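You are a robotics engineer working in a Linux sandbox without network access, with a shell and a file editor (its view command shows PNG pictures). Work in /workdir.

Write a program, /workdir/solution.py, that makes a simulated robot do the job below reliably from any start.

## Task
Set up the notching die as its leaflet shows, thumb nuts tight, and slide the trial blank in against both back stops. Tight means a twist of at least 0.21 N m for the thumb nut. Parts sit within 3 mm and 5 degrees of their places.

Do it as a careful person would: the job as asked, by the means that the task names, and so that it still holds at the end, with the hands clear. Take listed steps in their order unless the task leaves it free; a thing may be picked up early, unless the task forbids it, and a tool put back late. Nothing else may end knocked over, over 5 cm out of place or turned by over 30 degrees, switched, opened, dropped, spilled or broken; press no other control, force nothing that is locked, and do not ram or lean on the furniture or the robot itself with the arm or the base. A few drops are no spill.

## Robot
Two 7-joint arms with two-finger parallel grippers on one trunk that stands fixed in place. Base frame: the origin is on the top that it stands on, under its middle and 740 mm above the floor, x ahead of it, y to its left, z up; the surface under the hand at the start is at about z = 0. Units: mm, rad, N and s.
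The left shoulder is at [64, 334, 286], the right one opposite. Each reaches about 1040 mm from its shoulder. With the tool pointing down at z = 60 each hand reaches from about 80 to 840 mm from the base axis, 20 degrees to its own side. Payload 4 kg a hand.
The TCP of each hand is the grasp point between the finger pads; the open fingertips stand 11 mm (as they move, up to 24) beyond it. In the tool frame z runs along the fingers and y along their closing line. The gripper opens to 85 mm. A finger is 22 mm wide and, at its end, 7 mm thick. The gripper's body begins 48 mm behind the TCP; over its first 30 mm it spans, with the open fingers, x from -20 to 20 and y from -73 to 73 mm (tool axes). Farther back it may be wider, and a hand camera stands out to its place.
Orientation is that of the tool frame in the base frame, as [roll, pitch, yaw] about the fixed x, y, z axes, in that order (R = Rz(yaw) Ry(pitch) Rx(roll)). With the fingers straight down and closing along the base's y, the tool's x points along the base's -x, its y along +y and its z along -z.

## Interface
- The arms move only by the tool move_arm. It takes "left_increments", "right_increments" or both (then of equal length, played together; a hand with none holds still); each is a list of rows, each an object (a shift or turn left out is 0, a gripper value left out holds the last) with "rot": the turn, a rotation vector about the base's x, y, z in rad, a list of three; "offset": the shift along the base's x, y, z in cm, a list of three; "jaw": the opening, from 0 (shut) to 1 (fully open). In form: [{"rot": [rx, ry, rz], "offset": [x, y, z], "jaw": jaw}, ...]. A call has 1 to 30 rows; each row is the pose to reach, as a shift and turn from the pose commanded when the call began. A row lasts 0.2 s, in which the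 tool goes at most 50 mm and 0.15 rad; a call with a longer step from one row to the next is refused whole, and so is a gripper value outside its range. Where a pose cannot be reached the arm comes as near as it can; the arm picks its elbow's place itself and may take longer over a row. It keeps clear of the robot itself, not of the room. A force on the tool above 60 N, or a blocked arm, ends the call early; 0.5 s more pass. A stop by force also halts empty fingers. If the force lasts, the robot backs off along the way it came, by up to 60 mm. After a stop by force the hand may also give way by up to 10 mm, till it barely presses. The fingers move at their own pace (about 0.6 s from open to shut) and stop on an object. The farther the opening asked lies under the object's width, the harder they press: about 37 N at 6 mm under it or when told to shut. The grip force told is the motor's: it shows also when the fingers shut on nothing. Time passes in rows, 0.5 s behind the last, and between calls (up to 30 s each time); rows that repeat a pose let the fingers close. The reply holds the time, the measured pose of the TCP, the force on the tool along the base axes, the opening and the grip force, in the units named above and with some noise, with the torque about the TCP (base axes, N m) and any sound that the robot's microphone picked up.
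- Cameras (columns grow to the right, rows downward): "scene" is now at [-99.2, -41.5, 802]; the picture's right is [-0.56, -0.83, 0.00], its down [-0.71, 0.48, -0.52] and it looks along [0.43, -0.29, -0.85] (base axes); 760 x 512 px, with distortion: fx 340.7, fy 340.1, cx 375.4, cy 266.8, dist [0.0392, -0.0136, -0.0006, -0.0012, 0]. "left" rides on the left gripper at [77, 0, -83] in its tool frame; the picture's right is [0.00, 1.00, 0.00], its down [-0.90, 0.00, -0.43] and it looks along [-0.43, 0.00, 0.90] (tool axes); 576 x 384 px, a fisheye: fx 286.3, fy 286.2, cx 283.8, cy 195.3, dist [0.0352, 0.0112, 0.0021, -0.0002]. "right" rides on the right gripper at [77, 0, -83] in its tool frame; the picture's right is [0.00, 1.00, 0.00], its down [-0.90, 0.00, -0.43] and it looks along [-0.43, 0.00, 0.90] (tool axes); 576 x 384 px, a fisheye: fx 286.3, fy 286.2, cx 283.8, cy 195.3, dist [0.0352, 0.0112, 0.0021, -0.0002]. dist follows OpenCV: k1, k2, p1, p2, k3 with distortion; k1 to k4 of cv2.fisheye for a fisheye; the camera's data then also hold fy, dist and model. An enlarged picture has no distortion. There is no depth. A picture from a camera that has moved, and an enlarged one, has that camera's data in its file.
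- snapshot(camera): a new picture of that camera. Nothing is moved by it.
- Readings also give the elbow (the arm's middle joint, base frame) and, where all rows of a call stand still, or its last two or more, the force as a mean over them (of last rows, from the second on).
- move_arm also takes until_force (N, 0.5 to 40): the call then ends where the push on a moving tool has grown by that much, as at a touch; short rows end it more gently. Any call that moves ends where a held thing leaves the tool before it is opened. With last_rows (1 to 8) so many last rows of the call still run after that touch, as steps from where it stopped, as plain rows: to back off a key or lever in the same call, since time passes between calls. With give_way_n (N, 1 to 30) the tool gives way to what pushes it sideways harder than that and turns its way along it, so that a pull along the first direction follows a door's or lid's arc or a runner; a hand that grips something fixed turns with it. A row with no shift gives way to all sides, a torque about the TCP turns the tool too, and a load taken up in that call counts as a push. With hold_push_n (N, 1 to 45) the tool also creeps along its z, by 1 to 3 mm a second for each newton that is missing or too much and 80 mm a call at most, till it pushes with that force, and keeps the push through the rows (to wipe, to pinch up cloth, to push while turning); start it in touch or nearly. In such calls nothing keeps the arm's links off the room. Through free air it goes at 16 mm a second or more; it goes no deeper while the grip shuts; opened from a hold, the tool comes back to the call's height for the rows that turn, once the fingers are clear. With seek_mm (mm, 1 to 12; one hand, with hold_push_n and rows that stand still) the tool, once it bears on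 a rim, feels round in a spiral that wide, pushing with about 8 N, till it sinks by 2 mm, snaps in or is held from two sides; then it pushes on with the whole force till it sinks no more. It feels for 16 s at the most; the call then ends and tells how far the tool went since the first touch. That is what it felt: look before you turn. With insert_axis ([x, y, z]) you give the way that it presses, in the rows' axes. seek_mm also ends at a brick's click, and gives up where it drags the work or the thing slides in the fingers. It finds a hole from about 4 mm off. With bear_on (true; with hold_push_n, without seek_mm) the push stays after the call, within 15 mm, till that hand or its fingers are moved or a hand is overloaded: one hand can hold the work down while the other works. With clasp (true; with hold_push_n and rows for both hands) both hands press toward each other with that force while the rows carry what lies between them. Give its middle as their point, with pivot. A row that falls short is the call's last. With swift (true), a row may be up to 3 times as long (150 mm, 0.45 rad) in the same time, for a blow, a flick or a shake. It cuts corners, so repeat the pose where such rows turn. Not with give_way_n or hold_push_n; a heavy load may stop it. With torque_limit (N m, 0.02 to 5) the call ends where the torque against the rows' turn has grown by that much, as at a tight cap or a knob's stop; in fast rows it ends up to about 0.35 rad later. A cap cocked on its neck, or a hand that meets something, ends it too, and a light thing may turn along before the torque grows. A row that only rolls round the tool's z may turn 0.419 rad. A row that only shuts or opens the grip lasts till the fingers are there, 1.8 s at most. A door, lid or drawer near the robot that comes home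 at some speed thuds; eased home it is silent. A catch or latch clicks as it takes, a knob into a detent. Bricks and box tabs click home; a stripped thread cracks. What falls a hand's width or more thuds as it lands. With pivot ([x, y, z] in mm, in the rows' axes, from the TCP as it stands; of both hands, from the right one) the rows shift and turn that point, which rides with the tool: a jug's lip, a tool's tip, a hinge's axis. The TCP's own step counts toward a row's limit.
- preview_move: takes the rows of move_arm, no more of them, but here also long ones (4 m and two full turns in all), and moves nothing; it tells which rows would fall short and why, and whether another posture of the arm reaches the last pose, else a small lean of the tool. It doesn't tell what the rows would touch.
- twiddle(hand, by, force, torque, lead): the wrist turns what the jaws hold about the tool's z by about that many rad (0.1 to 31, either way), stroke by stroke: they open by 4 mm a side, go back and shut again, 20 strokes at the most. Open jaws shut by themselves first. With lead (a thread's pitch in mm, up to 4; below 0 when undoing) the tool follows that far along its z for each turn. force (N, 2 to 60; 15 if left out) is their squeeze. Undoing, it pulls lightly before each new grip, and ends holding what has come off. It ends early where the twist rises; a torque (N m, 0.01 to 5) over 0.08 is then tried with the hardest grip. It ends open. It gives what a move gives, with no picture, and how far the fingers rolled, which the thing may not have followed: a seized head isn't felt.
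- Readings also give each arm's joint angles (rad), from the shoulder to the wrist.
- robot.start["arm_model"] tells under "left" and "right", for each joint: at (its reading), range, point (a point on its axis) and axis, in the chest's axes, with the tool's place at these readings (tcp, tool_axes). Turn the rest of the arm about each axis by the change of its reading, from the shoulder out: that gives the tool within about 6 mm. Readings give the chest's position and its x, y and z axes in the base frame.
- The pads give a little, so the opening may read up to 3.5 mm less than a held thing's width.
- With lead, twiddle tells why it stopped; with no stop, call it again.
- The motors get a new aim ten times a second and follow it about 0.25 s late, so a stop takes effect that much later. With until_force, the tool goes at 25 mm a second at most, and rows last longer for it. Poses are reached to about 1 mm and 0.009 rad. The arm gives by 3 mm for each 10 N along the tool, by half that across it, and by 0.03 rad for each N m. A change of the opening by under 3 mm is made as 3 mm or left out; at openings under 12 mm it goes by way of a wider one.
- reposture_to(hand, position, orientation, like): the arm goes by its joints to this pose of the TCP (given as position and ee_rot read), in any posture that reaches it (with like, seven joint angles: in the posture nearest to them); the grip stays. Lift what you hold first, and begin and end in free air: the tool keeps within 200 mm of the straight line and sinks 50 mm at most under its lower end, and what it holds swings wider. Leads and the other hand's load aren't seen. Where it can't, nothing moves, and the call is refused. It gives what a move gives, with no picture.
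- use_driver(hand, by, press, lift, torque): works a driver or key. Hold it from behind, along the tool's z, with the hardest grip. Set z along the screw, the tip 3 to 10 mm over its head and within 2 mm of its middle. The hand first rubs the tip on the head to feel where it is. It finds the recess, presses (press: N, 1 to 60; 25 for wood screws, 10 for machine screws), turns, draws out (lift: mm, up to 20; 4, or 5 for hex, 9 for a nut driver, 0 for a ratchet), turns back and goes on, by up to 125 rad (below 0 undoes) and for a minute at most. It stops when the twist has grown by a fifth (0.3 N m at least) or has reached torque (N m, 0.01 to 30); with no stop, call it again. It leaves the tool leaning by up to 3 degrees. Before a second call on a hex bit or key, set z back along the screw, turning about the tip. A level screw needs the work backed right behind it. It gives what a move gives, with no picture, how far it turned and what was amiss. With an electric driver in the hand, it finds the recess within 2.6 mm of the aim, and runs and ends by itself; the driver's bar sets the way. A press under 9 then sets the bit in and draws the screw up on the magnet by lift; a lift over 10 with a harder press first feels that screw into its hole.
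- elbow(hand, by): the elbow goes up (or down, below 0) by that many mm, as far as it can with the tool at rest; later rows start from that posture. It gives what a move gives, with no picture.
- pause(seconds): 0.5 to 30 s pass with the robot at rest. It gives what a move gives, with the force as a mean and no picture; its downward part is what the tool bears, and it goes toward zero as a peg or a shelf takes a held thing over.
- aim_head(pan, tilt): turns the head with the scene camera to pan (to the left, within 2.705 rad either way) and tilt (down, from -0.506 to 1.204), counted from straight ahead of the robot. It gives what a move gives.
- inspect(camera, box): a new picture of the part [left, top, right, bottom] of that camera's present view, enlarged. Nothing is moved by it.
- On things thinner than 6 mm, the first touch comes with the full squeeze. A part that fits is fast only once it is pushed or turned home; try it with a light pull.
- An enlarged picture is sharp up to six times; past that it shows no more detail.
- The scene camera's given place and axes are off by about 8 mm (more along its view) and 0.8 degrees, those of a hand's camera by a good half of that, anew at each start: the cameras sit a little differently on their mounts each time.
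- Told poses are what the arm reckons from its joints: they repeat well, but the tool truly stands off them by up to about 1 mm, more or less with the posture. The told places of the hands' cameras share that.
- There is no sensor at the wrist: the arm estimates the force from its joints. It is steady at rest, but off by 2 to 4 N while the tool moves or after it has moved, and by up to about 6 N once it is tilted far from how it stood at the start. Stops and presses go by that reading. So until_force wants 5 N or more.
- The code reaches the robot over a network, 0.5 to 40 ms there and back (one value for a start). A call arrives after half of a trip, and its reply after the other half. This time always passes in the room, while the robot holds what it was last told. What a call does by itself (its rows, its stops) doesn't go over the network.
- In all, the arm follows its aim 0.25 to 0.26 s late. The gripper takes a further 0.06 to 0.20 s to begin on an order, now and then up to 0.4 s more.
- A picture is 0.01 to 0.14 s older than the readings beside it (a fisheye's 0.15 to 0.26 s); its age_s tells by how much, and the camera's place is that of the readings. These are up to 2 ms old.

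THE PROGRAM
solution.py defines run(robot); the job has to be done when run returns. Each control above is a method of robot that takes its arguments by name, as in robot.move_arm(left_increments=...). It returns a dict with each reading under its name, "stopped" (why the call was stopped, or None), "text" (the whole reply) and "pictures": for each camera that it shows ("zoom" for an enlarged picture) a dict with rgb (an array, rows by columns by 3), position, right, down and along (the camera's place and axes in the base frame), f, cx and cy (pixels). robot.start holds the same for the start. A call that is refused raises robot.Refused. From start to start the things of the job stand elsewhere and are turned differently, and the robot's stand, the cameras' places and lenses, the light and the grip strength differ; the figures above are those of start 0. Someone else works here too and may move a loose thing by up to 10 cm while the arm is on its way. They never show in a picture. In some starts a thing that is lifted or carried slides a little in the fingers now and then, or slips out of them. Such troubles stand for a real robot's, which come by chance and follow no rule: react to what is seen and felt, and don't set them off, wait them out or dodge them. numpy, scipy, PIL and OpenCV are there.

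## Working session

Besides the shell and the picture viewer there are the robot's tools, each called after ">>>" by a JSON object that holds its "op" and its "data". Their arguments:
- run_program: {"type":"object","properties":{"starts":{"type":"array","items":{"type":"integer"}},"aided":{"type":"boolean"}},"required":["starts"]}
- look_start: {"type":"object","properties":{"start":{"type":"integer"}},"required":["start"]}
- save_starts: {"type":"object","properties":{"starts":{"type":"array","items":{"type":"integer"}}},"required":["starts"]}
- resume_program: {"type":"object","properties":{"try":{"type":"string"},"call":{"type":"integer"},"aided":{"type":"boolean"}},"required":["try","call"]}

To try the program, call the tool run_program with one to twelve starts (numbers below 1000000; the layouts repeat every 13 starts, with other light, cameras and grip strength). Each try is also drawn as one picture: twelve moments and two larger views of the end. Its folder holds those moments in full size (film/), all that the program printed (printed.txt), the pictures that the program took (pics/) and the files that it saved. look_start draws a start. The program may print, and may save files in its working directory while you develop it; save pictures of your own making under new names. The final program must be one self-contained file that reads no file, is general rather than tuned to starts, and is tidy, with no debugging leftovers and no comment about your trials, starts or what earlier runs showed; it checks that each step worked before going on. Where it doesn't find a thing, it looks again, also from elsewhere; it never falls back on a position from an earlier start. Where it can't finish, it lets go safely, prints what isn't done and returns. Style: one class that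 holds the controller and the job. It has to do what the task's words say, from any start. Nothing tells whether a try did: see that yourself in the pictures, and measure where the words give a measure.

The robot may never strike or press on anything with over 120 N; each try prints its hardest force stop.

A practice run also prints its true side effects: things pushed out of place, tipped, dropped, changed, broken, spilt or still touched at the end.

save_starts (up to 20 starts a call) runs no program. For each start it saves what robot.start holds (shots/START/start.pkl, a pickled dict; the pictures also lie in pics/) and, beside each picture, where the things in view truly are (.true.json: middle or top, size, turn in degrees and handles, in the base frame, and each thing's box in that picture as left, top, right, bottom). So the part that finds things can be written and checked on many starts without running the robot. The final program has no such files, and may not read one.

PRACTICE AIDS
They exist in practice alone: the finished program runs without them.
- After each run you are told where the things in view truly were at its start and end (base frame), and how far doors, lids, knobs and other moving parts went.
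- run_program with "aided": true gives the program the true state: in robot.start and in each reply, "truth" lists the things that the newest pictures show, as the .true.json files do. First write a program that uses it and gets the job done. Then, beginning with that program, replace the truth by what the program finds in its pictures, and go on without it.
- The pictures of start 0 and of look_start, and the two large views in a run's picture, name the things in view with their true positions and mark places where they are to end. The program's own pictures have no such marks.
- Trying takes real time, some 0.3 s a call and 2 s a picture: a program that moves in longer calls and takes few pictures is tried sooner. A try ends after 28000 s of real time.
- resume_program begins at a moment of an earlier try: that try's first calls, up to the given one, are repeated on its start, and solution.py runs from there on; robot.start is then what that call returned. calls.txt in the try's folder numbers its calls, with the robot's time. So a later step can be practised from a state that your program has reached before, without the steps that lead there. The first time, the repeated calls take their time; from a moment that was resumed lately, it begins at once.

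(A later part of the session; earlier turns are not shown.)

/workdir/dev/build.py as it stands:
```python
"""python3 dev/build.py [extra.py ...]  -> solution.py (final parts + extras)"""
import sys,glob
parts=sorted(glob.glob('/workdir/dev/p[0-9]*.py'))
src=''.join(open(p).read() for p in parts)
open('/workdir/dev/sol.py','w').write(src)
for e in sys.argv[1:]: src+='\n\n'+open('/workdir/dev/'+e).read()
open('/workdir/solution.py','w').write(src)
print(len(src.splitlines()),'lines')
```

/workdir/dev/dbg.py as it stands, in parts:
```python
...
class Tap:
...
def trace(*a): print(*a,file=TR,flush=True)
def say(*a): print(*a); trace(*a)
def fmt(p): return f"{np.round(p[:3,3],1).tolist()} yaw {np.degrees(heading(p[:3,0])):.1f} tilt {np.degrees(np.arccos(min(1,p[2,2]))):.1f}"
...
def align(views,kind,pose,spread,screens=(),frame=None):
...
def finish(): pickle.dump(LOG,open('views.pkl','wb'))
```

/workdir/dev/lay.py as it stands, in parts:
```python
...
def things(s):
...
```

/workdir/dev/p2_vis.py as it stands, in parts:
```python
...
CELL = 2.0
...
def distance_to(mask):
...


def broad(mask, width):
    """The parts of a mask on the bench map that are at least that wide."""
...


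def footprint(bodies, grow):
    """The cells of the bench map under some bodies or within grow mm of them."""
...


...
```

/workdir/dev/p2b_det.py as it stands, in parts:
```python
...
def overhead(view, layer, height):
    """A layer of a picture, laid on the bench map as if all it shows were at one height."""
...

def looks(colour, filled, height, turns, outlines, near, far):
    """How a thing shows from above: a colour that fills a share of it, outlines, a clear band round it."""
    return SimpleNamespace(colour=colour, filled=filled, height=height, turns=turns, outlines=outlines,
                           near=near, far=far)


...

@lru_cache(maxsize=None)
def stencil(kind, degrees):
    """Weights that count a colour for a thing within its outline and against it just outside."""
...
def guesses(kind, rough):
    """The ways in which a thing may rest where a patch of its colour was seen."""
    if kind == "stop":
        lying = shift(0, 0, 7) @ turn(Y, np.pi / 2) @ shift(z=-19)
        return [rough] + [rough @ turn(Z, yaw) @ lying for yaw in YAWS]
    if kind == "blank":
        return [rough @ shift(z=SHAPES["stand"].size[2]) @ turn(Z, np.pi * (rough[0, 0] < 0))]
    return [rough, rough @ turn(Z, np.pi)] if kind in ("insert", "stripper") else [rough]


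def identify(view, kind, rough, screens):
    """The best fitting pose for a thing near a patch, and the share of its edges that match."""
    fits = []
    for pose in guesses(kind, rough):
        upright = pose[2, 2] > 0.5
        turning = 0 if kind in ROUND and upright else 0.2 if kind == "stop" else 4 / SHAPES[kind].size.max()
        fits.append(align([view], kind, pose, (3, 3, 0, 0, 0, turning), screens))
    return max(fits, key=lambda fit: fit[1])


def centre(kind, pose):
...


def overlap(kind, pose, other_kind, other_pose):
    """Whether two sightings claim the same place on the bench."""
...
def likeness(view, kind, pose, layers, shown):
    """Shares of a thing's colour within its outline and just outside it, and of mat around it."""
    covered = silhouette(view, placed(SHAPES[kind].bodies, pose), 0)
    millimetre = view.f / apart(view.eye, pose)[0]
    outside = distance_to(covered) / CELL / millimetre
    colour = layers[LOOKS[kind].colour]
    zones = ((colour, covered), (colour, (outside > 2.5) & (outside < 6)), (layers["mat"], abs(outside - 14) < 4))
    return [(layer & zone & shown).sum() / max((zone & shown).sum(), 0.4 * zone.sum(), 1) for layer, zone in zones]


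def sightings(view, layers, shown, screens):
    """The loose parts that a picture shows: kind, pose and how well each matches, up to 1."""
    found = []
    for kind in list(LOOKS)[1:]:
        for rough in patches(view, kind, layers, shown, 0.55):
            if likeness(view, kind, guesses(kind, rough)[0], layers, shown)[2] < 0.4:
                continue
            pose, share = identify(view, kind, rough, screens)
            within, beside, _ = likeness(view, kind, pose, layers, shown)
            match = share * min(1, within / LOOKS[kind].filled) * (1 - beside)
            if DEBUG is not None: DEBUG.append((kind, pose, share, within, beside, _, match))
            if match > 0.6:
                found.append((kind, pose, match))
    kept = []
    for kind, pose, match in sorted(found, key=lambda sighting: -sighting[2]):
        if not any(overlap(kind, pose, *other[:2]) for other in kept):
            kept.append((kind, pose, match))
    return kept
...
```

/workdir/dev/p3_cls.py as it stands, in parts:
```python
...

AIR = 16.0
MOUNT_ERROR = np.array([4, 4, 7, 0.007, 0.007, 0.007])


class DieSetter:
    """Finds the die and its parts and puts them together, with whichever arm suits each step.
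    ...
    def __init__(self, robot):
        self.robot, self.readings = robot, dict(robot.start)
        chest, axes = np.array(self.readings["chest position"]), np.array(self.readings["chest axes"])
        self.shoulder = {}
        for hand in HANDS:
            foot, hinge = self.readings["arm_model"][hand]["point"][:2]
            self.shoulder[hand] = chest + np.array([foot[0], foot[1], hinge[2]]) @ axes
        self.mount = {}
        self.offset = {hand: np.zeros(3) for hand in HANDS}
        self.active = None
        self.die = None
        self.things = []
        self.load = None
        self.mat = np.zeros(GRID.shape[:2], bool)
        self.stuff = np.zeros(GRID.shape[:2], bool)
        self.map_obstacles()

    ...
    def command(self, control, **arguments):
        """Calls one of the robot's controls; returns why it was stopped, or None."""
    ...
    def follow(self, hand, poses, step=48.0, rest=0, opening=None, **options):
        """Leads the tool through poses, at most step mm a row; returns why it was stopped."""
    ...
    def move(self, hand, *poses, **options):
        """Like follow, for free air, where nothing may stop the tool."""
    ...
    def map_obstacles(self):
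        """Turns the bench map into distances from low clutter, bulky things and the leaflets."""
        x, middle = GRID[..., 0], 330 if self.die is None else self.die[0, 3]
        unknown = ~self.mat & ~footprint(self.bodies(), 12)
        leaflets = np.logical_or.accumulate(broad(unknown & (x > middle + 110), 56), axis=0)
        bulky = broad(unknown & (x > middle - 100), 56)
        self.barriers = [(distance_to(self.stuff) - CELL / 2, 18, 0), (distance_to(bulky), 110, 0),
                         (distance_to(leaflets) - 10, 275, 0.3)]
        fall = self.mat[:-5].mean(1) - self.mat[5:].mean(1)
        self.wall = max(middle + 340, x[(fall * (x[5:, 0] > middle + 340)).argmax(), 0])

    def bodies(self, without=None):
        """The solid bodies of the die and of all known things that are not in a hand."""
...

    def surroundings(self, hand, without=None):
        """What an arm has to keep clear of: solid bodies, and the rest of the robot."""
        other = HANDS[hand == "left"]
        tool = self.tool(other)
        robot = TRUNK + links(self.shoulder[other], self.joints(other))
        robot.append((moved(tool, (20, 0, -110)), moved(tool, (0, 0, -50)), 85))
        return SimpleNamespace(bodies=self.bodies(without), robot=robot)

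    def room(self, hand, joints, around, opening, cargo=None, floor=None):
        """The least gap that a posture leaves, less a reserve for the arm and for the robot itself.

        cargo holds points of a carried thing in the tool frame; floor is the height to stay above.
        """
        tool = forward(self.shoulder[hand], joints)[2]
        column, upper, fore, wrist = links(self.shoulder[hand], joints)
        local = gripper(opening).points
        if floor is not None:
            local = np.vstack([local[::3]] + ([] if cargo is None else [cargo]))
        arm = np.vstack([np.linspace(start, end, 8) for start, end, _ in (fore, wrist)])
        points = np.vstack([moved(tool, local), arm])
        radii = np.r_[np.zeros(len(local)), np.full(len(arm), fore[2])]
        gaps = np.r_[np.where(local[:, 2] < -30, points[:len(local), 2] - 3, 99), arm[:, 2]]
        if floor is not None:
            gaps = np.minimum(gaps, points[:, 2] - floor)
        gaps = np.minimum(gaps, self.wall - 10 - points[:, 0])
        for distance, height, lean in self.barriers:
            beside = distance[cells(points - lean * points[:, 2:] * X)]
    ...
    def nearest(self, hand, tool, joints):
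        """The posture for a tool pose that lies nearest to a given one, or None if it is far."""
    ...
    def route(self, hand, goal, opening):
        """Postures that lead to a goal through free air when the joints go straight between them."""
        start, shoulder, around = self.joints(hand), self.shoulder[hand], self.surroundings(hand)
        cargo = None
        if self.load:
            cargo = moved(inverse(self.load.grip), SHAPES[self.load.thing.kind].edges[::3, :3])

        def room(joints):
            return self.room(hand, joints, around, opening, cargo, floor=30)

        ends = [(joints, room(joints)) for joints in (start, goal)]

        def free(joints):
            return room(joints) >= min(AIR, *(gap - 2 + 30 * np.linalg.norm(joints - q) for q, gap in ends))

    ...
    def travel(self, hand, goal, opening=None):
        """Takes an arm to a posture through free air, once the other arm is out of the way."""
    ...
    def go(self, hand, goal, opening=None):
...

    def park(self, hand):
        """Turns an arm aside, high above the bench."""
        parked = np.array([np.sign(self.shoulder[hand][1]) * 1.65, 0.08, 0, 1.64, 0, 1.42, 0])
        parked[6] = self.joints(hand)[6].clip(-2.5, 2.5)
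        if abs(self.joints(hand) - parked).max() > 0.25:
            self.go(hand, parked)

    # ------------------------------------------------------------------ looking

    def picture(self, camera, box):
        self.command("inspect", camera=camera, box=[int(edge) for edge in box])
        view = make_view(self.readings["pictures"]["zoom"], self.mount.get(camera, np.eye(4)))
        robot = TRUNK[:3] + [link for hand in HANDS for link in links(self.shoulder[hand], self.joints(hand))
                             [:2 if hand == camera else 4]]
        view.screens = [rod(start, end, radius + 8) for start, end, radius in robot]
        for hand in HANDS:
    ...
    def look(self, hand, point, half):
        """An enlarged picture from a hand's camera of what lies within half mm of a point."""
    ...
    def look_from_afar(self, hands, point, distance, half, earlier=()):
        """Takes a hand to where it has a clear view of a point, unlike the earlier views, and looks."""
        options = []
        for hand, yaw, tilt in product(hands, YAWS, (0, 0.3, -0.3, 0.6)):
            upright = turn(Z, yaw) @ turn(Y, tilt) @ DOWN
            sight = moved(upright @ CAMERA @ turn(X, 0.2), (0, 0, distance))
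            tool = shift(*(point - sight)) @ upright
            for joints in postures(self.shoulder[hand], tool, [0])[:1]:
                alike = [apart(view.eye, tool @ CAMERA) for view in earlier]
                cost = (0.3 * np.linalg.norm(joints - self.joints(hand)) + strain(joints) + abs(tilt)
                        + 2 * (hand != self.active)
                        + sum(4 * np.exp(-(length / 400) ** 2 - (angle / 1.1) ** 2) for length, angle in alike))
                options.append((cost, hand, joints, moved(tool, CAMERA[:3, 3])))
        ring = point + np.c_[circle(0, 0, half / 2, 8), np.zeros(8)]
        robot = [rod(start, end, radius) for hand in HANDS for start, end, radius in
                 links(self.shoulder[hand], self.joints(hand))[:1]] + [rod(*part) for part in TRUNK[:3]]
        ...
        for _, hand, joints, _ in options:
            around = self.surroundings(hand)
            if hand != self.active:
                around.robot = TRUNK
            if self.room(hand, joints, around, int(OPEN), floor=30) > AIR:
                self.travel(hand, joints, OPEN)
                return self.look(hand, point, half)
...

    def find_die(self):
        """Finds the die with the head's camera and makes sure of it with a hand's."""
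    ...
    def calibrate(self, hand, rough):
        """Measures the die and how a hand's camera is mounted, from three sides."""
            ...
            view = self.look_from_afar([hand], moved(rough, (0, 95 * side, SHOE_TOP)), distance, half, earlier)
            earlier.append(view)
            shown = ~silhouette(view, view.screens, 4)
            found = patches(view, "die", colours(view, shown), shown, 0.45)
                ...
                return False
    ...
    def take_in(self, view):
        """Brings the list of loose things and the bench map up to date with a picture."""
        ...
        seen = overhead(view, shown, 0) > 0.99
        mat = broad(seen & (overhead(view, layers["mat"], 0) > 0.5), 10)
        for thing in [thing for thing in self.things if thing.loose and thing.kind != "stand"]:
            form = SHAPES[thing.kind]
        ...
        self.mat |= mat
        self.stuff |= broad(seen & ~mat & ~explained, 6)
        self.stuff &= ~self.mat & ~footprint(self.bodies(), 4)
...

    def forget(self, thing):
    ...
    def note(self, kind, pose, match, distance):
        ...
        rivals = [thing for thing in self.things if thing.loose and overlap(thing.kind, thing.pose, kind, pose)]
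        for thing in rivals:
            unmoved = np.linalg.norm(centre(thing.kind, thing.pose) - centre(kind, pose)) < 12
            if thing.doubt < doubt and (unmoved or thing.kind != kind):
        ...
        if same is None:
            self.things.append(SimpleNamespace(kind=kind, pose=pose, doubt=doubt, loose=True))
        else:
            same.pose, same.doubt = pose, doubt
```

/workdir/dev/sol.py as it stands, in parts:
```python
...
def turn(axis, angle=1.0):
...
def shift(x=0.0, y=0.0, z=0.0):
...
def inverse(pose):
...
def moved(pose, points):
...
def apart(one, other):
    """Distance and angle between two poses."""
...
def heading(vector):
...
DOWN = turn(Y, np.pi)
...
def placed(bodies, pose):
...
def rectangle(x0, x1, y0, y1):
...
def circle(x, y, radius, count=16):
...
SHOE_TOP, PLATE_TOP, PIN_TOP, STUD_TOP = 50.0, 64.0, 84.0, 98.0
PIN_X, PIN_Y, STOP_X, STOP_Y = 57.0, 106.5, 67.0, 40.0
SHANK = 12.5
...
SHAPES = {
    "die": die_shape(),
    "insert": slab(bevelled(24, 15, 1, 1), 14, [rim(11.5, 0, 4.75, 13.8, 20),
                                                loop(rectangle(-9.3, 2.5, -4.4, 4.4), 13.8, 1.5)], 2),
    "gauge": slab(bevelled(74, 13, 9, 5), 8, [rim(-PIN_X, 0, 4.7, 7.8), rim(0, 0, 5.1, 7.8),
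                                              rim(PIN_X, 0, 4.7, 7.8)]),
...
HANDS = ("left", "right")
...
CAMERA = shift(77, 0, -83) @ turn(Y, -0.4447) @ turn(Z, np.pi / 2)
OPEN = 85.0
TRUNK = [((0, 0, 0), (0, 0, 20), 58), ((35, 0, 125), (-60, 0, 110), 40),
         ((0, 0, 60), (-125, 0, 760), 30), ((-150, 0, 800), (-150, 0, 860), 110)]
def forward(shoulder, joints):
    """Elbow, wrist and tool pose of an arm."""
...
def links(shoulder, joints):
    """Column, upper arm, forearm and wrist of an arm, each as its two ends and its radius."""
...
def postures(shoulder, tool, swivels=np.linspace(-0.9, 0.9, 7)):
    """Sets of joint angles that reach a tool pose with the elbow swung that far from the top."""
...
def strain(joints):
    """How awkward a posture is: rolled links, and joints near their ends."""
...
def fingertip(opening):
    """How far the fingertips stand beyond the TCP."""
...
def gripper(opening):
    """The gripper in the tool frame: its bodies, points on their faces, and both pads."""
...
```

View /workdir/dev/m.png

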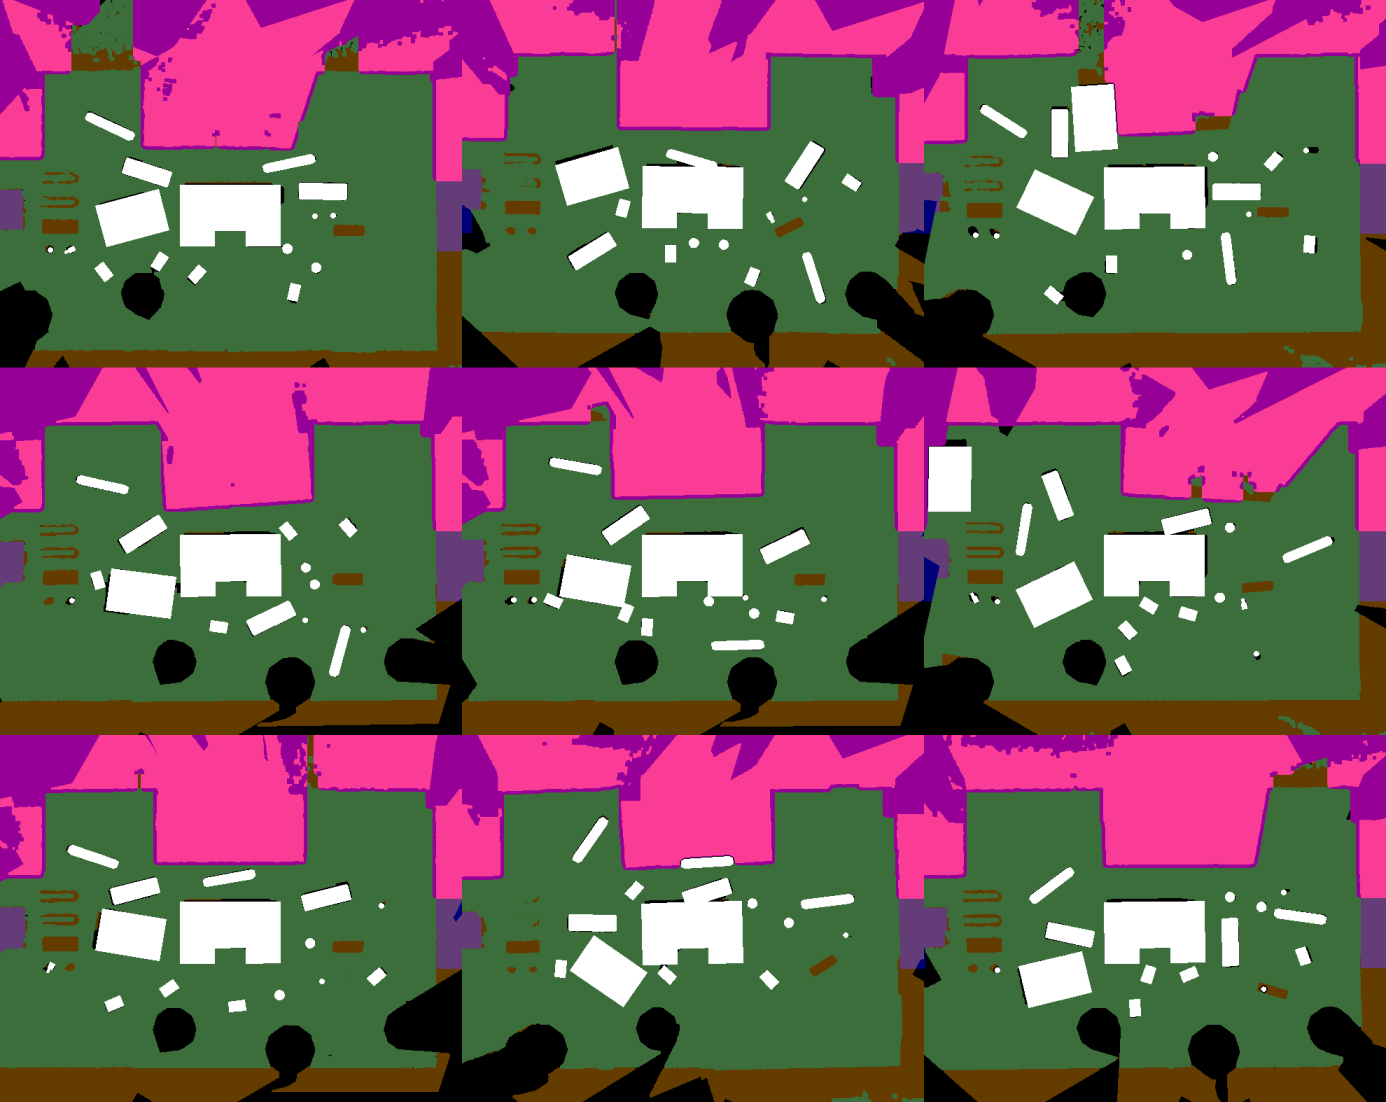

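```bash
cd /workdir && python3 - <<'E'
s=open('dev/p2b_det.py').read()
old=s[s.index("def looks("):s.index("@lru_cache(maxsize=None)\ndef stencil")]
new='''def looks(colour, filled, least, height, turns, outlines, near, far):
    """How a thing shows from above.

    Its colour fills a share of its outlines, which lie at a height, and is absent from a band
    between near and far round them. A sighting has to match by at least a given amount.
    """
    return SimpleNamespace(colour=colour, filled=filled, least=least, height=height, turns=turns,
                           outlines=outlines, near=near, far=far)


HALF_TURN = range(0, 180, 6)
YAWS = np.arange(12) * np.pi / 6
ROUND = ("nut", "stop")
LOOKS = {
    "die": looks("yellow", 1, 0.7, SHOE_TOP, range(-60, 61, 6),
                 [rectangle(-83, 88, 74 * side, 141 * side) for side in (1, -1)], 8, 30),
    "blank": looks("pale", 0.98, 0.86, 41, HALF_TURN, [rectangle(-58, 58, -90, 90)], 6, 20),
    "stripper": looks("yellow", 0.9, 0.7, 7, HALF_TURN, [rectangle(-66, 66, -21, 21)], 7, 16),
    "gauge": looks("pale", 0.7, 0.68, 8, HALF_TURN, [rectangle(-70, 70, -11, 11)], 5, 14),
    "insert": looks("dark", 0.7, 0.62, 14, range(0, 180, 10), [rectangle(-22, 22, -13, 13)], 5, 14),
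    "nut": looks("dark", 0.7, 0.62, 15, [0], [circle(0, 0, 12)], 5, 14),
    "stop": looks("yellow", 0.62, 0.62, 20, [0], [circle(0, 0, 4.5)], 16, 22),
}


'''
s=s.replace(old,new).replace("if match > 0.6:","if match > LOOKS[kind].least:").replace("* (1 - beside)","* (1 - 1.5 * beside)")
s=s.replace("        return [rough] + [rough @ turn(Z, yaw) @ lying for yaw in YAWS]","        return [rough, rough @ shift(z=5)] + [rough @ turn(Z, yaw) @ lying for yaw in YAWS[::2]]").replace('0.2 if kind == "stop"','0.3 if kind == "stop"')
s=s.replace('''    outside = distance_to(covered) / CELL / millimetre
''','''    outside = distance_to(covered) / (CELL * millimetre)
''')
open('dev/p2b_det.py','w').write(s)

open('dev/p2c_job.py','w').write('''

# ---------------------------------------------------------------------------- the leaflet's steps

GAUGE_TOP = PLATE_TOP + SHAPES["gauge"].size[2]
STRIPPER_TOP = GAUGE_TOP + SHAPES["stripper"].size[2]
THREAD = 7.5
STEPS = {
    "insert": [shift(x, side * (PIN_Y - 11.5), SHOE_TOP) @ turn(Z, side * np.pi / 2)
               for x in (PIN_X, -PIN_X) for side in (1, -1)],
    "stop": [shift(STOP_X, side * STOP_Y, PLATE_TOP - SHANK) for side in (1, -1)],
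    "gauge": [shift(0, side * PIN_Y, PLATE_TOP) for side in (1, -1)],
    "stripper": [turn(Z, yaw) @ shift(0, PIN_Y - 10, GAUGE_TOP) for yaw in (0, np.pi)],
    "nut": [shift(0, side * PIN_Y, STRIPPER_TOP + THREAD) for side in (1, -1)],
}
ALIKE = {"insert": [0], "stripper": [0], "gauge": [0, np.pi], "nut": YAWS, "stop": YAWS}
FREE_ABOVE = {"insert": PIN_TOP, "stop": PLATE_TOP, "gauge": STUD_TOP, "stripper": STUD_TOP, "nut": STUD_TOP}
TILTS = np.radians([0, 15, -15, 28, -28, 40, -40, 50, -50])
TIP_GAP = 1.6


def grasps(kind, pose):
    """Ways to pinch a resting thing: a cost, the tool's pose in the thing's frame, and the width."""
    size, yaw = SHAPES[kind].size, heading(pose[:3, 0])
    low, high = pose[2, 3], pose[2, 3] + size[2]
    if kind == "stop" and pose[2, 2] < 0.7:
        low, high = pose[2, 3] - 7, pose[2, 3] + 7
        holds = [(0, moved(pose, (0, 0, 24.5)), heading(pose[:3, 2]) + flip, size[1]) for flip in (0, np.pi)]
    elif kind in ROUND:
        low += SHANK if kind == "stop" else 1.5
        holds = [(0, pose[:3, 3], angle, size[1]) for angle in YAWS]
    else:
        offsets = (0, 10, -10) if kind == "insert" else (0, 14, -14, 28, -28, 42, -42)
        holds = [(abs(x) / 20, moved(pose, (x, 0, 0)), yaw + flip, size[1]) for x in offsets for flip in (0, np.pi)]
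        if kind == "insert":
            holds += [(1, pose[:3, 3], yaw + side * np.pi / 2, size[0]) for side in (1, -1)]
    found = []
    for (cost, point, angle, width), tilt in product(holds, TILTS):
        facing = turn(Z, angle) @ turn(Y, tilt) @ DOWN
        pad = moved(facing, list(product(np.linspace(-11, 11, 23), [0], fingertip(width) - np.arange(38))))
        height = low + TIP_GAP - pad[:, 2].min()
        touch = pad[pad[:, 2] + height < high, :2].mean(0)
        found.append((cost + 2 * tilt ** 2, inverse(pose) @ shift(*(point[:2] - touch), height) @ facing, width))
    return sorted(found, key=lambda grasp: grasp[0])


def cargo(kind, grip):
    """Points of a held thing in the tool's frame."""
    return moved(inverse(grip), SHAPES[kind].edges[::2, :3])


def seating(kind, seat, grip, width):
    """The tool pose that brings a held thing onto a seat, or as near as the fingertips allow."""
    tips = moved(seat @ grip, [(x, 0, fingertip(width)) for x in (-11, 11)])[:, 2].min()
    ground = seat[2, 3] + (SHANK if kind == "stop" else 0)
    return shift(z=max(0, ground + 1 - tips)) @ seat @ grip


def misplaced(kind, pose, seat):
    """How far a thing is from a seat, in mm and rad, leaving out turns that change nothing."""
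    length, angle = apart(pose, seat)
    return length, np.arccos(min(1, pose[:3, 2] @ seat[:3, 2])) if kind in ROUND else angle
''')

s=open('dev/p3_cls.py').read()
s=s.replace('''        local = gripper(opening).points
        if floor is not None:
            local = np.vstack([local[::3]] + ([] if cargo is None else [cargo]))
''','''        local = gripper(opening).points[::1 if floor is None else 3]
        local = local if load is None else np.vstack([local, load])
''').replace("def room(self, hand, joints, around, opening, cargo=None, floor=None):","def room(self, hand, joints, around, opening, load=None, floor=None):").replace("        cargo holds points","        load holds points")
s=s.replace('''        cargo = None
        if self.load:
            cargo = moved(inverse(self.load.grip), SHAPES[self.load.thing.kind].edges[::3, :3])
''','''        load = cargo(self.load.thing.kind, self.load.grip) if self.load and self.load.hand == hand else None
''').replace("around, opening, cargo, floor=30)","around, opening, load, floor=30)")
s=s.replace("unknown = ~self.mat & ~footprint","unknown = ~broad(self.mat, 26) & ~footprint")
s=s.replace('''        mat = broad(seen & (overhead(view, layers["mat"], 0) > 0.5), 10)
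''','''        green = seen & (overhead(view, layers["mat"], 0) > 0.5)
        mat = broad(green, 10)
''').replace("broad(seen & ~mat & ~explained, 6)","broad(seen & ~green & ~explained, 6)")
s=s.replace('''        other = HANDS[hand == "left"]
        tool = self.tool(other)
        robot = TRUNK + links(self.shoulder[other], self.joints(other))
''','''        other = HANDS[hand == "left"]
        joints = self.joints(other) if planning is False else self.parked(other)
        tool = forward(self.shoulder[other], joints)[2]
        robot = TRUNK + links(self.shoulder[other], joints)
''').replace('''def surroundings(self, hand, without=None):
        """What an arm has to keep clear of: solid bodies, and the rest of the robot."""''','''def surroundings(self, hand, without=None, planning=True):
        """What an arm has to keep clear of. For planning, the other arm is taken as parked."""''').replace("joints = self.joints(other) if planning is False else self.parked(other)","joints = self.parked(other) if planning else self.joints(other)")
s=s.replace("self.shoulder[hand], self.surroundings(hand)\n","self.shoulder[hand], self.surroundings(hand, planning=False)\n")
old=s[s.index("    def park(self, hand):"):s.index("    # ------------------------------------------------------------------ looking")]
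s=s.replace(old,'''    def parked(self, hand):
        """The posture of an arm that is turned aside, high above the bench."""
        side = np.sign(self.shoulder[hand][1])
        return np.array([1.65 * side, 0.08, 0, 1.64, 0, 1.42, self.joints(hand)[6].clip(-2.5, 2.5)])

    def park(self, hand):
        if abs(self.joints(hand) - self.parked(hand)).max() > 0.25:
            self.go(hand, self.parked(hand))

''')
s=s.replace('''            around = self.surroundings(hand)
            if hand != self.active:
                around.robot = TRUNK
            if self.room(hand, joints, around, int(OPEN), floor=30) > AIR:''','''            if self.room(hand, joints, self.surroundings(hand), int(OPEN), floor=30) > AIR:''')
s=s.replace("alike = [apart(view.eye, tool @ CAMERA) for view in earlier]","alike = [apart(eye, tool @ CAMERA) for eye in earlier]").replace("            earlier.append(view)\n","            earlier.append(view.eye)\n")
s=s.replace('''        for thing in rivals:
            unmoved''','''        if any(overlap(*mistake, kind, pose) for mistake in self.mistakes if distance > 300):
            return
        for thing in rivals:
            unmoved''')
s=s.replace("self.things.append(SimpleNamespace(kind=kind, pose=pose, doubt=doubt, loose=True))","self.things.append(SimpleNamespace(kind=kind, pose=pose, doubt=doubt, match=match, loose=True, failed=[]))").replace("same.pose, same.doubt = pose, doubt","same.pose, same.doubt, same.match = pose, doubt, match")
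s=s.replace("        self.things = []\n","        self.things = []\n        self.mistakes = []\n        self.eyes = []\n")
s+='''
    def survey(self, places, distance, until=None):
        """Looks at places on the bench from new sides, stopping once a kind of thing is seen."""
        for x, y in places:
            view = self.look_from_afar(list(self.mount), np.array([x, y, 0]), distance, 300, self.eyes[until is None:])
            self.eyes.append(view.eye)
            self.take_in(view)
            if self.loose(until):
                return

    def loose(self, kind):
        """The loose things of a kind, the surest first."""
        return sorted((thing for thing in self.things if thing.loose and thing.kind == kind),
                      key=lambda thing: -thing.match)

    # ------------------------------------------------------------------ planning

    def way(self, hand, stations, around):
        """Cost and first posture of a short way through stations (tool pose, opening, load), or None."""
        for joints in postures(self.shoulder[hand], stations[-1][0])[:3]:
            least, effort = np.inf, strain(joints)
            for tool, opening, load in reversed(stations):
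                joints = self.nearest(hand, tool, joints)
                least = -1 if joints is None else min(least, self.room(hand, joints, around, opening, load))
                if least < 0.8:
                    break
            else:
                return SimpleNamespace(cost=(effort + strain(joints)) / 3 + 2 * max(0, 1 - least / 9), joints=joints)
        return None

    def plan_put(self, hand, kind, grip, width, seats, around):
        """The best way to set a held thing on one of the seats, or None."""
        best = None
        for (index, seat), yaw in product(enumerate(seats), ALIKE[kind]):
            seat = seat @ turn(Z, yaw)
            tool = seating(kind, seat, grip, width)
            if tool[2, 3] - (seat @ grip)[2, 3] > (7 if kind == "stop" else 1.5) or tool[2, 2] > -0.5:
                continue
            rise = FREE_ABOVE[kind] + 6 - seat[2, 3] if seat[2, 3] > 20 else 20
            opening = int(width + 8)
            stations = [(shift(z=rise + 45) @ tool, opening, cargo(kind, grip)),
                        (shift(z=rise) @ tool, opening, None), (shift(z=rise / 2) @ tool, opening, None),
                        (tool, opening, None)]
            way = self.way(hand, stations, around)
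            if way:
                way.cost += np.arccos(-tool[2, 2].clip(-1, 1)) ** 2 + 0.1 * abs(way.joints[6])
                if best is None or way.cost < best.cost:
                    best = SimpleNamespace(**vars(way), index=index, seat=seat, rise=rise)
        return best

    def plan_pick(self, thing, seats, hands=HANDS):
        """The best way to take a thing so that it can be set on one of the seats, or None."""
        best, kind = None, thing.kind
        rise = 20 if thing.pose[2, 3] < 20 else max(20, STUD_TOP + 6 - thing.pose[2, 3])
        around = {hand: self.surroundings(hand, thing) for hand in hands}
        puts = {}
        for (cost, grip, width), hand in product(grasps(kind, thing.pose), hands):
            tool = thing.pose @ grip
            cost += 1.2 * (hand != self.active) + 1.2 * (hand not in self.mount)
            cost += 3 * sum(sum(np.divide(apart(tool, failed), (15, 0.3))) < 1 for failed in thing.failed)
            if best and cost >= best.cost:
                continue
            lifted = shift(z=rise) @ tool
            hover, load = lifted @ shift(z=-85), cargo(kind, grip)
            ways = []
            for extra, opening in ((0, int(width + 18)), (0.7, int(width + 8))):
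                stations = [(hover, opening, load), (lifted @ shift(z=-40), opening, load),
                            (lifted @ shift(z=-15), opening, load), (lifted, opening, load),
                            (tool, opening, None)]
                way = self.way(hand, stations, around[hand])
                if way:
                    ways.append((cost + extra + way.cost, opening, way.joints))
            if not ways:
                continue
            cost, opening, joints = min(ways, key=lambda way: way[0])
            if best and cost >= best.cost:
                continue
            key = hand, *(grip[2].round(2) if kind in ROUND else grip.round(2).flat)
            if key not in puts:
                puts[key] = self.plan_put(hand, kind, grip, width, seats, around[hand])
            if puts[key]:
                cost += puts[key].cost + 0.08 * abs(joints - self.joints(hand)).max()
                if best is None or cost < best.cost:
                    best = SimpleNamespace(cost=cost, thing=thing, hand=hand, joints=joints, grip=grip,
                                           width=width, opening=opening, rise=rise)
        return best

    # ------------------------------------------------------------------ taking and setting down

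    def set_jaws(self, hand, opening):
        self.follow(hand, [self.tool(hand)], opening=opening)

    def holding(self):
        hand, width = self.load.hand, self.load.width
        return -4.5 < self.readings[f"{hand}_opening"] - width < 2.5 and self.readings[f"{hand}_grasp_force"] > 10

    def pick(self, plan):
        """Takes a thing as planned. Returns False, with nothing touched, if it lies otherwise."""
        thing, hand, kind = plan.thing, plan.hand, plan.thing.kind
        if hand not in self.mount:
            self.mount[hand] = np.eye(4)
            if np.linalg.norm(self.shoulder[hand][:2] - self.die[:2, 3]) < 650:
                self.calibrate(hand, self.die)
            return False
        self.travel(hand, plan.joints, plan.opening)
        planned, half = thing.pose, SHAPES[kind].size.max() / 2
        views = [self.look(hand, centre(kind, thing.pose), half + 85)]
        self.take_in(views[0])
        if not any(thing is other for other in self.things):
            return False
        upright = kind in ROUND and thing.pose[2, 2] > 0.7
        spread = (2, 2, 2.5 if kind == "stop" else 0.5, 0, 0, 0 if upright else 3 / half)
        for near in (False, True):
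            if near:
                self.move(hand, shift(z=plan.rise) @ thing.pose @ plan.grip @ shift(z=-20), rest=2)
                views.append(self.look(hand, centre(kind, thing.pose), half + 20))
            pose, share = align(views, kind, thing.pose, spread, self.bodies(thing))
            if share < 0.55:
                self.move(hand, forward(self.shoulder[hand], plan.joints)[2])
                self.mistakes.append((kind, thing.pose))
                self.forget(thing)
                return False
            thing.pose = pose
            length, angle = misplaced(kind, pose, planned)
            if not near and (length > 3 or angle > 0.06):
                return False
        tool, hover = thing.pose @ plan.grip, forward(self.shoulder[hand], plan.joints)[2]
        lifted = shift(z=plan.rise) @ tool
        thing.failed.append(tool)
        self.move(hand, lifted)
        stopped = self.follow(hand, [tool], step=3.5, rest=1, until_force=9)
        self.load = SimpleNamespace(thing=thing, hand=hand, width=plan.width, grip=plan.grip)
        if not stopped or apart(self.tool(hand), tool)[0] < 1.5:
            self.set_jaws(hand, 0)
        if not self.holding():
            self.load = None
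            self.set_jaws(hand, plan.opening)
            self.move(hand, lifted, hover)
            raise RuntimeError(f"the {kind} was not gripped")
        self.load.grip = inverse(thing.pose) @ self.tool(hand)
        stopped = self.follow(hand, [lifted], step=5, until_force=25)
        if stopped and self.holding():
            self.follow(hand, [tool], step=5, until_force=12)
            self.let_go(plan.rise + 40)
            raise RuntimeError(f"the {kind} is caught under something")
        self.move(hand, hover, step=25)
        self.mat |= footprint(placed(SHAPES[kind].bodies, thing.pose), 0) & ~self.stuff
        return True

    def let_go(self, rise):
        """Opens the fingers, notes where that leaves the load, and lifts the hand away."""
        load, self.load = self.load, None
        load.thing.pose = self.tool(load.hand) @ inverse(load.grip)
        self.set_jaws(load.hand, min(load.width + 9, OPEN))
        self.move(load.hand, shift(z=rise) @ self.tool(load.hand), step=15, rest=2)

    def see_load(self, view):
        """Measures how the load sits between the fingers."""
        load = self.load
        tool = self.tool(load.hand)
        pads = tool @ shift(z=fingertip(load.width) - 6)
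        for scale in (1, 4):
            spread = (1.5 * scale, 0.5, 1.5 * scale, 0.008, 0.03 * scale, 0.008)
            pose, share = align([view], load.thing.kind, tool @ inverse(load.grip), spread, frame=pads)
            if share > 0.55:
                load.grip = inverse(pose) @ tool
                return pose
        raise RuntimeError(f"the {load.thing.kind} is not seen in the fingers")

    def line_up(self, seat, heights):
        """Holds the load over a seat on the die, measuring both in one picture; returns the seat as seen."""
        load, kind = self.load, self.load.thing.kind
        local = inverse(self.die) @ seat
        for number, rise in enumerate(heights + 3 * heights[-1:]):
            self.move(load.hand, shift(z=rise) @ seat @ load.grip, step=20, rest=2)
            view = self.look(load.hand, moved(seat, (0, 0, rise - 10)), max(SHAPES[kind].size[0] / 2 + 25, 75))
            held = self.see_load(view)
            screens = self.bodies()[len(SHAPES["die"].bodies):] + placed(SHAPES[kind].bodies, held)
            die, share = align([view], "die", self.die, (1, 1, 0.7, 0, 0, 0.004), screens)
            seat = (die if share > 0.6 else self.die) @ local
            length, angle = misplaced(kind, held, shift(0, 0, held[2, 3] - seat[2, 3]) @ seat)
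            if number >= len(heights) - 1 and length < 0.6 and angle < 0.02:
                break
        return seat

    def put(self, seats):
        """Sets the load on one of the seats and checks it there; returns that seat's number."""
        load, kind, hand = self.load, self.load.thing.kind, self.load.hand
        plan = self.plan_put(hand, kind, load.grip, load.width, seats, self.surroundings(hand))
        if plan is None:
            raise RuntimeError(f"the {kind} cannot be set down as it is held")
        self.travel(hand, plan.joints)
        heights = [plan.rise + 35, plan.rise]
        for attempt in range(3):
            seat = self.line_up(plan.seat, heights[attempt > 0:])
            tool = seating(kind, seat, load.grip, load.width)
            self.follow(hand, [shift(z=-0.8) @ tool], step=2.5, rest=1, until_force=10 + 3 * attempt)
            if attempt and self.tool(hand)[2, 3] > tool[2, 3] + 2.5:
                self.follow(hand, [self.tool(hand)], rest=2, hold_push_n=12, seek_mm=3, insert_axis=[0, 0, -1])
            if self.holding() and self.tool(hand)[2, 3] < tool[2, 3] + 2.5:
                break
            self.move(hand, shift(z=tool[2, 3] + plan.rise - self.tool(hand)[2, 3]) @ self.tool(hand), step=6)
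        else:
            raise RuntimeError(f"the {kind} does not go onto its seat")
        self.let_go(plan.rise + 25)
        self.check_seat(load.thing, hand, seat)
        return plan.index

    def check_seat(self, thing, hand, seat):
        """Makes sure from a picture that a thing sits on its seat."""
        kind, half = thing.kind, SHAPES[thing.kind].size.max() / 2
        view = self.look(hand, centre(kind, seat), half + 30)
        spread = (1, 1, 1.5, 0.015, 0.015, 0 if kind in ROUND else 1.5 / half)
        thing.pose, share = align([view], kind, seat, spread, self.bodies(thing))
        length, angle = misplaced(kind, thing.pose, seat)
        if share < 0.5 or length > 2.2 or angle > 0.05:
            raise RuntimeError(f"the {kind} does not sit on its seat")
        thing.loose = False

    def tighten(self, nut):
        """Turns a thumb nut down until its twist rises, and checks that it has come down."""
        hand, width = self.active, SHAPES["nut"].size[1]
        around = self.surroundings(hand, nut)
        for _ in range(3):
            spot = shift(*nut.pose[:2, 3], max(nut.pose[2, 3], STRIPPER_TOP + 3) + 3 + fingertip(width))
            tool = spot @ turn(Z, heading(spot[:3, 3] - self.shoulder[hand])) @ DOWN
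            way = self.way(hand, [(shift(z=60) @ tool, 44, None), (tool, 44, None)], around)
            if way is None:
                raise RuntimeError("the nut cannot be reached from above")
            self.travel(hand, way.joints, 44)
            nut.pose = align([self.look(hand, centre("nut", nut.pose), 50)], "nut", nut.pose,
                             (1, 1, 0.5, 0, 0, 0), around.bodies)[0]
            tool[:2, 3] = nut.pose[:2, 3]
            self.move(hand, shift(z=25) @ tool)
            self.follow(hand, [tool], step=4, until_force=10)
            tight = False
            for _ in range(6):
                stopped = self.command("twiddle", hand=hand, by=31, force=15, torque=TWIST, lead=1.25)
                tight = "twist" in (stopped or "")
                if stopped:
                    break
            self.move(hand, shift(z=60) @ self.tool(hand), step=15, rest=2)
            view = self.look(hand, centre("nut", nut.pose), 50)
            down = shift(*nut.pose[:2, 3], STRIPPER_TOP + 2)
            nut.pose, share = align([view], "nut", down, (0.4, 0.4, 3, 0, 0, 0), around.bodies)
            if tight and share > 0.5 and nut.pose[2, 3] < STRIPPER_TOP + 2.5:
                return
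        raise RuntimeError("the nut does not come tight")
'''
s=s.replace("AIR = 16.0\n","AIR = 16.0\nTWIST = 0.35\nPLACES = np.array([(-200, -330), (120, -330), (120, 0), (120, 330), (-200, 330), (-200, 0)])\n")
s=s.replace("self.eyes[until is None:])","self.eyes if until else ())")
open('dev/p3_cls.py','w').write(s)
E
cat > dev/x2.py <<'E'
def run(robot):
    d=DieSetter(Tap(robot))
    try:
        d.find_die()
        say('die',fmt(d.die),'mount',np.round(d.last_fit.x[:6]*[1,1,1,1e3,1e3,1e3],1))
        d.survey(d.die[:2,3]+PLACES,460)
        for kind,seats in STEPS.items():
            seats=[d.die@s for s in seats]; fails=0
            while seats and fails<4:
                t=time.time(); plans=[p for p in (d.plan_pick(th,seats) for th in d.loose(kind)[:len(seats)]) if p]
                if not plans: say('no plan',kind); break
                p=min(plans,key=lambda p:p.cost); trace('plan',kind,p.hand,round(p.cost,2),fmt(p.thing.pose),'took',round(time.time()-t,1))
                try:
                    if d.pick(p):
                        i=d.put(seats); seats.pop(i); say(kind,'set',fmt(inverse(d.die)@p.thing.pose),d.readings['clock'])
                        if kind=='nut': d.tighten(p.thing); say('tight',fmt(inverse(d.die)@p.thing.pose))
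                except RuntimeError as e:
                    say('FAIL',e); fails+=1
                    if d.load: raise
    except Exception: say(traceback.format_exc())
    finish()
E
python3 dev/build.py dbg.py x2.py
```

```text
1366 lines
```

>>> {"op": "run_program", "data": {"starts": [1], "aided": true}}

```text
start 1: the program ran to its end; ended at 938 s after 297 calls; force stops 0; side effects: none; picture: runs/010_start1/film.png
truly, at the start (base frame, mm): die insert middle [159.0, 205.0, 7.0], turned -98.0 degrees; die insert middle [292.0, 548.0, 7.0], turned 17.0 degrees; die insert middle [442.0, -167.0, 7.0], turned 43.0 degrees; die insert middle [430.0, 4.0, 7.0], turned 39.0 degrees; back stop middle [173.0, -43.0, 15.0], turned 85.0 degrees; side gauge middle [566.0, 535.0, 4.0], turned 167.0 degrees; stripper bar middle [423.0, 421.0, 5.0], turned 32.0 degrees; back stop middle [149.0, -210.0, 15.0], turned -100.0 degrees; side gauge middle [89.0, -142.0, 4.0], turned 74.0 degrees; stripper bar middle [182.0, 56.0, 5.0], turned 25.0 degrees; trial blank middle [253.0, 426.0, 40.0], turned -98.0 degrees; thumb nut middle [329.0, -45.0, 8.0], turned 106.0 degrees; thumb nut middle [276.0, -72.0, 8.0], turned 81.0 degrees; die leaflet middle [603.0, 149.0, 133.0], turned -87.0 degrees; stop holder middle [291.0, -165.0, 9.0], turned -90.0 degrees; blank stand middle [268.0, 423.0, 20.0], turned -98.0 degrees
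truly, at the end (base frame, mm): die insert middle [274.0, 75.0, 57.0], turned -90.0 degrees; die insert middle [388.0, 75.0, 57.0], turned -90.0 degrees; die insert middle [511.0, -142.0, 7.0], turned 48.0 degrees; die insert middle [274.0, 265.0, 57.0], turned 90.0 degrees; back stop middle [398.0, 130.0, 66.0], turned 175.0 degrees; side gauge middle [331.0, 64.0, 68.0], turned 90.0 degrees; stripper bar middle [331.0, 73.0, 77.0], turned -90.0 degrees; back stop middle [399.0, 210.0, 66.0], turned -70.0 degrees; side gauge middle [331.0, 277.0, 64.0], turned 90.0 degrees; stripper bar middle [331.0, 267.0, 73.0], turned 90.0 degrees; trial blank middle [253.0, 426.0, 40.0], turned -98.0 degrees; thumb nut middle [331.0, 63.0, 89.0], turned 103.0 degrees; thumb nut middle [331.0, 277.0, 86.0], turned -118.0 degrees; blank stand middle [268.0, 423.0, 20.0], turned -98.0 degrees; die leaflet middle [603.0, 149.0, 133.0], turned -87.0 degrees; clamp washer middle [301.0, 628.0, 15.0], turned -90.0 degrees
die [331.0, 170.7, 0.0] yaw 0.2 tilt 0.0 mount [-1.7  1.3  1.1 -2.8  0.3  4.1]
insert set [-57.1, -93.8, 49.1] yaw -89.8 tilt 0.2 146.4
insert set [-57.8, 94.6, 48.9] yaw 89.6 tilt 0.1 182.8
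insert set [56.6, -93.8, 49.5] yaw -90.3 tilt 0.2 216.6
no plan insert
stop set [66.2, -40.0, 50.0] yaw 90.0 tilt 0.4 255.8
stop set [66.5, 40.0, 50.3] yaw 30.0 tilt 0.4 287.5
gauge set [-1.1, -106.5, 62.5] yaw 0.1 tilt 0.3 324.0
gauge set [-0.7, 106.3, 62.4] yaw 179.8 tilt 1.2 355.2
stripper set [-0.4, -97.0, 70.6] yaw -179.8 tilt 0.3 390.9
stripper set [-1.0, 95.9, 70.7] yaw -0.4 tilt 0.7 421.4
nut set [-1.1, -106.1, 88.7] yaw 30.0 tilt 0.1 446.8
tight [-0.1, -106.6, 83.1] yaw -0.2 tilt 0.0
nut set [-0.8, 106.4, 88.5] yaw 60.0 tilt 0.2 663.5
tight [0.4, 106.1, 79.5] yaw -0.2 tilt 0.0
```

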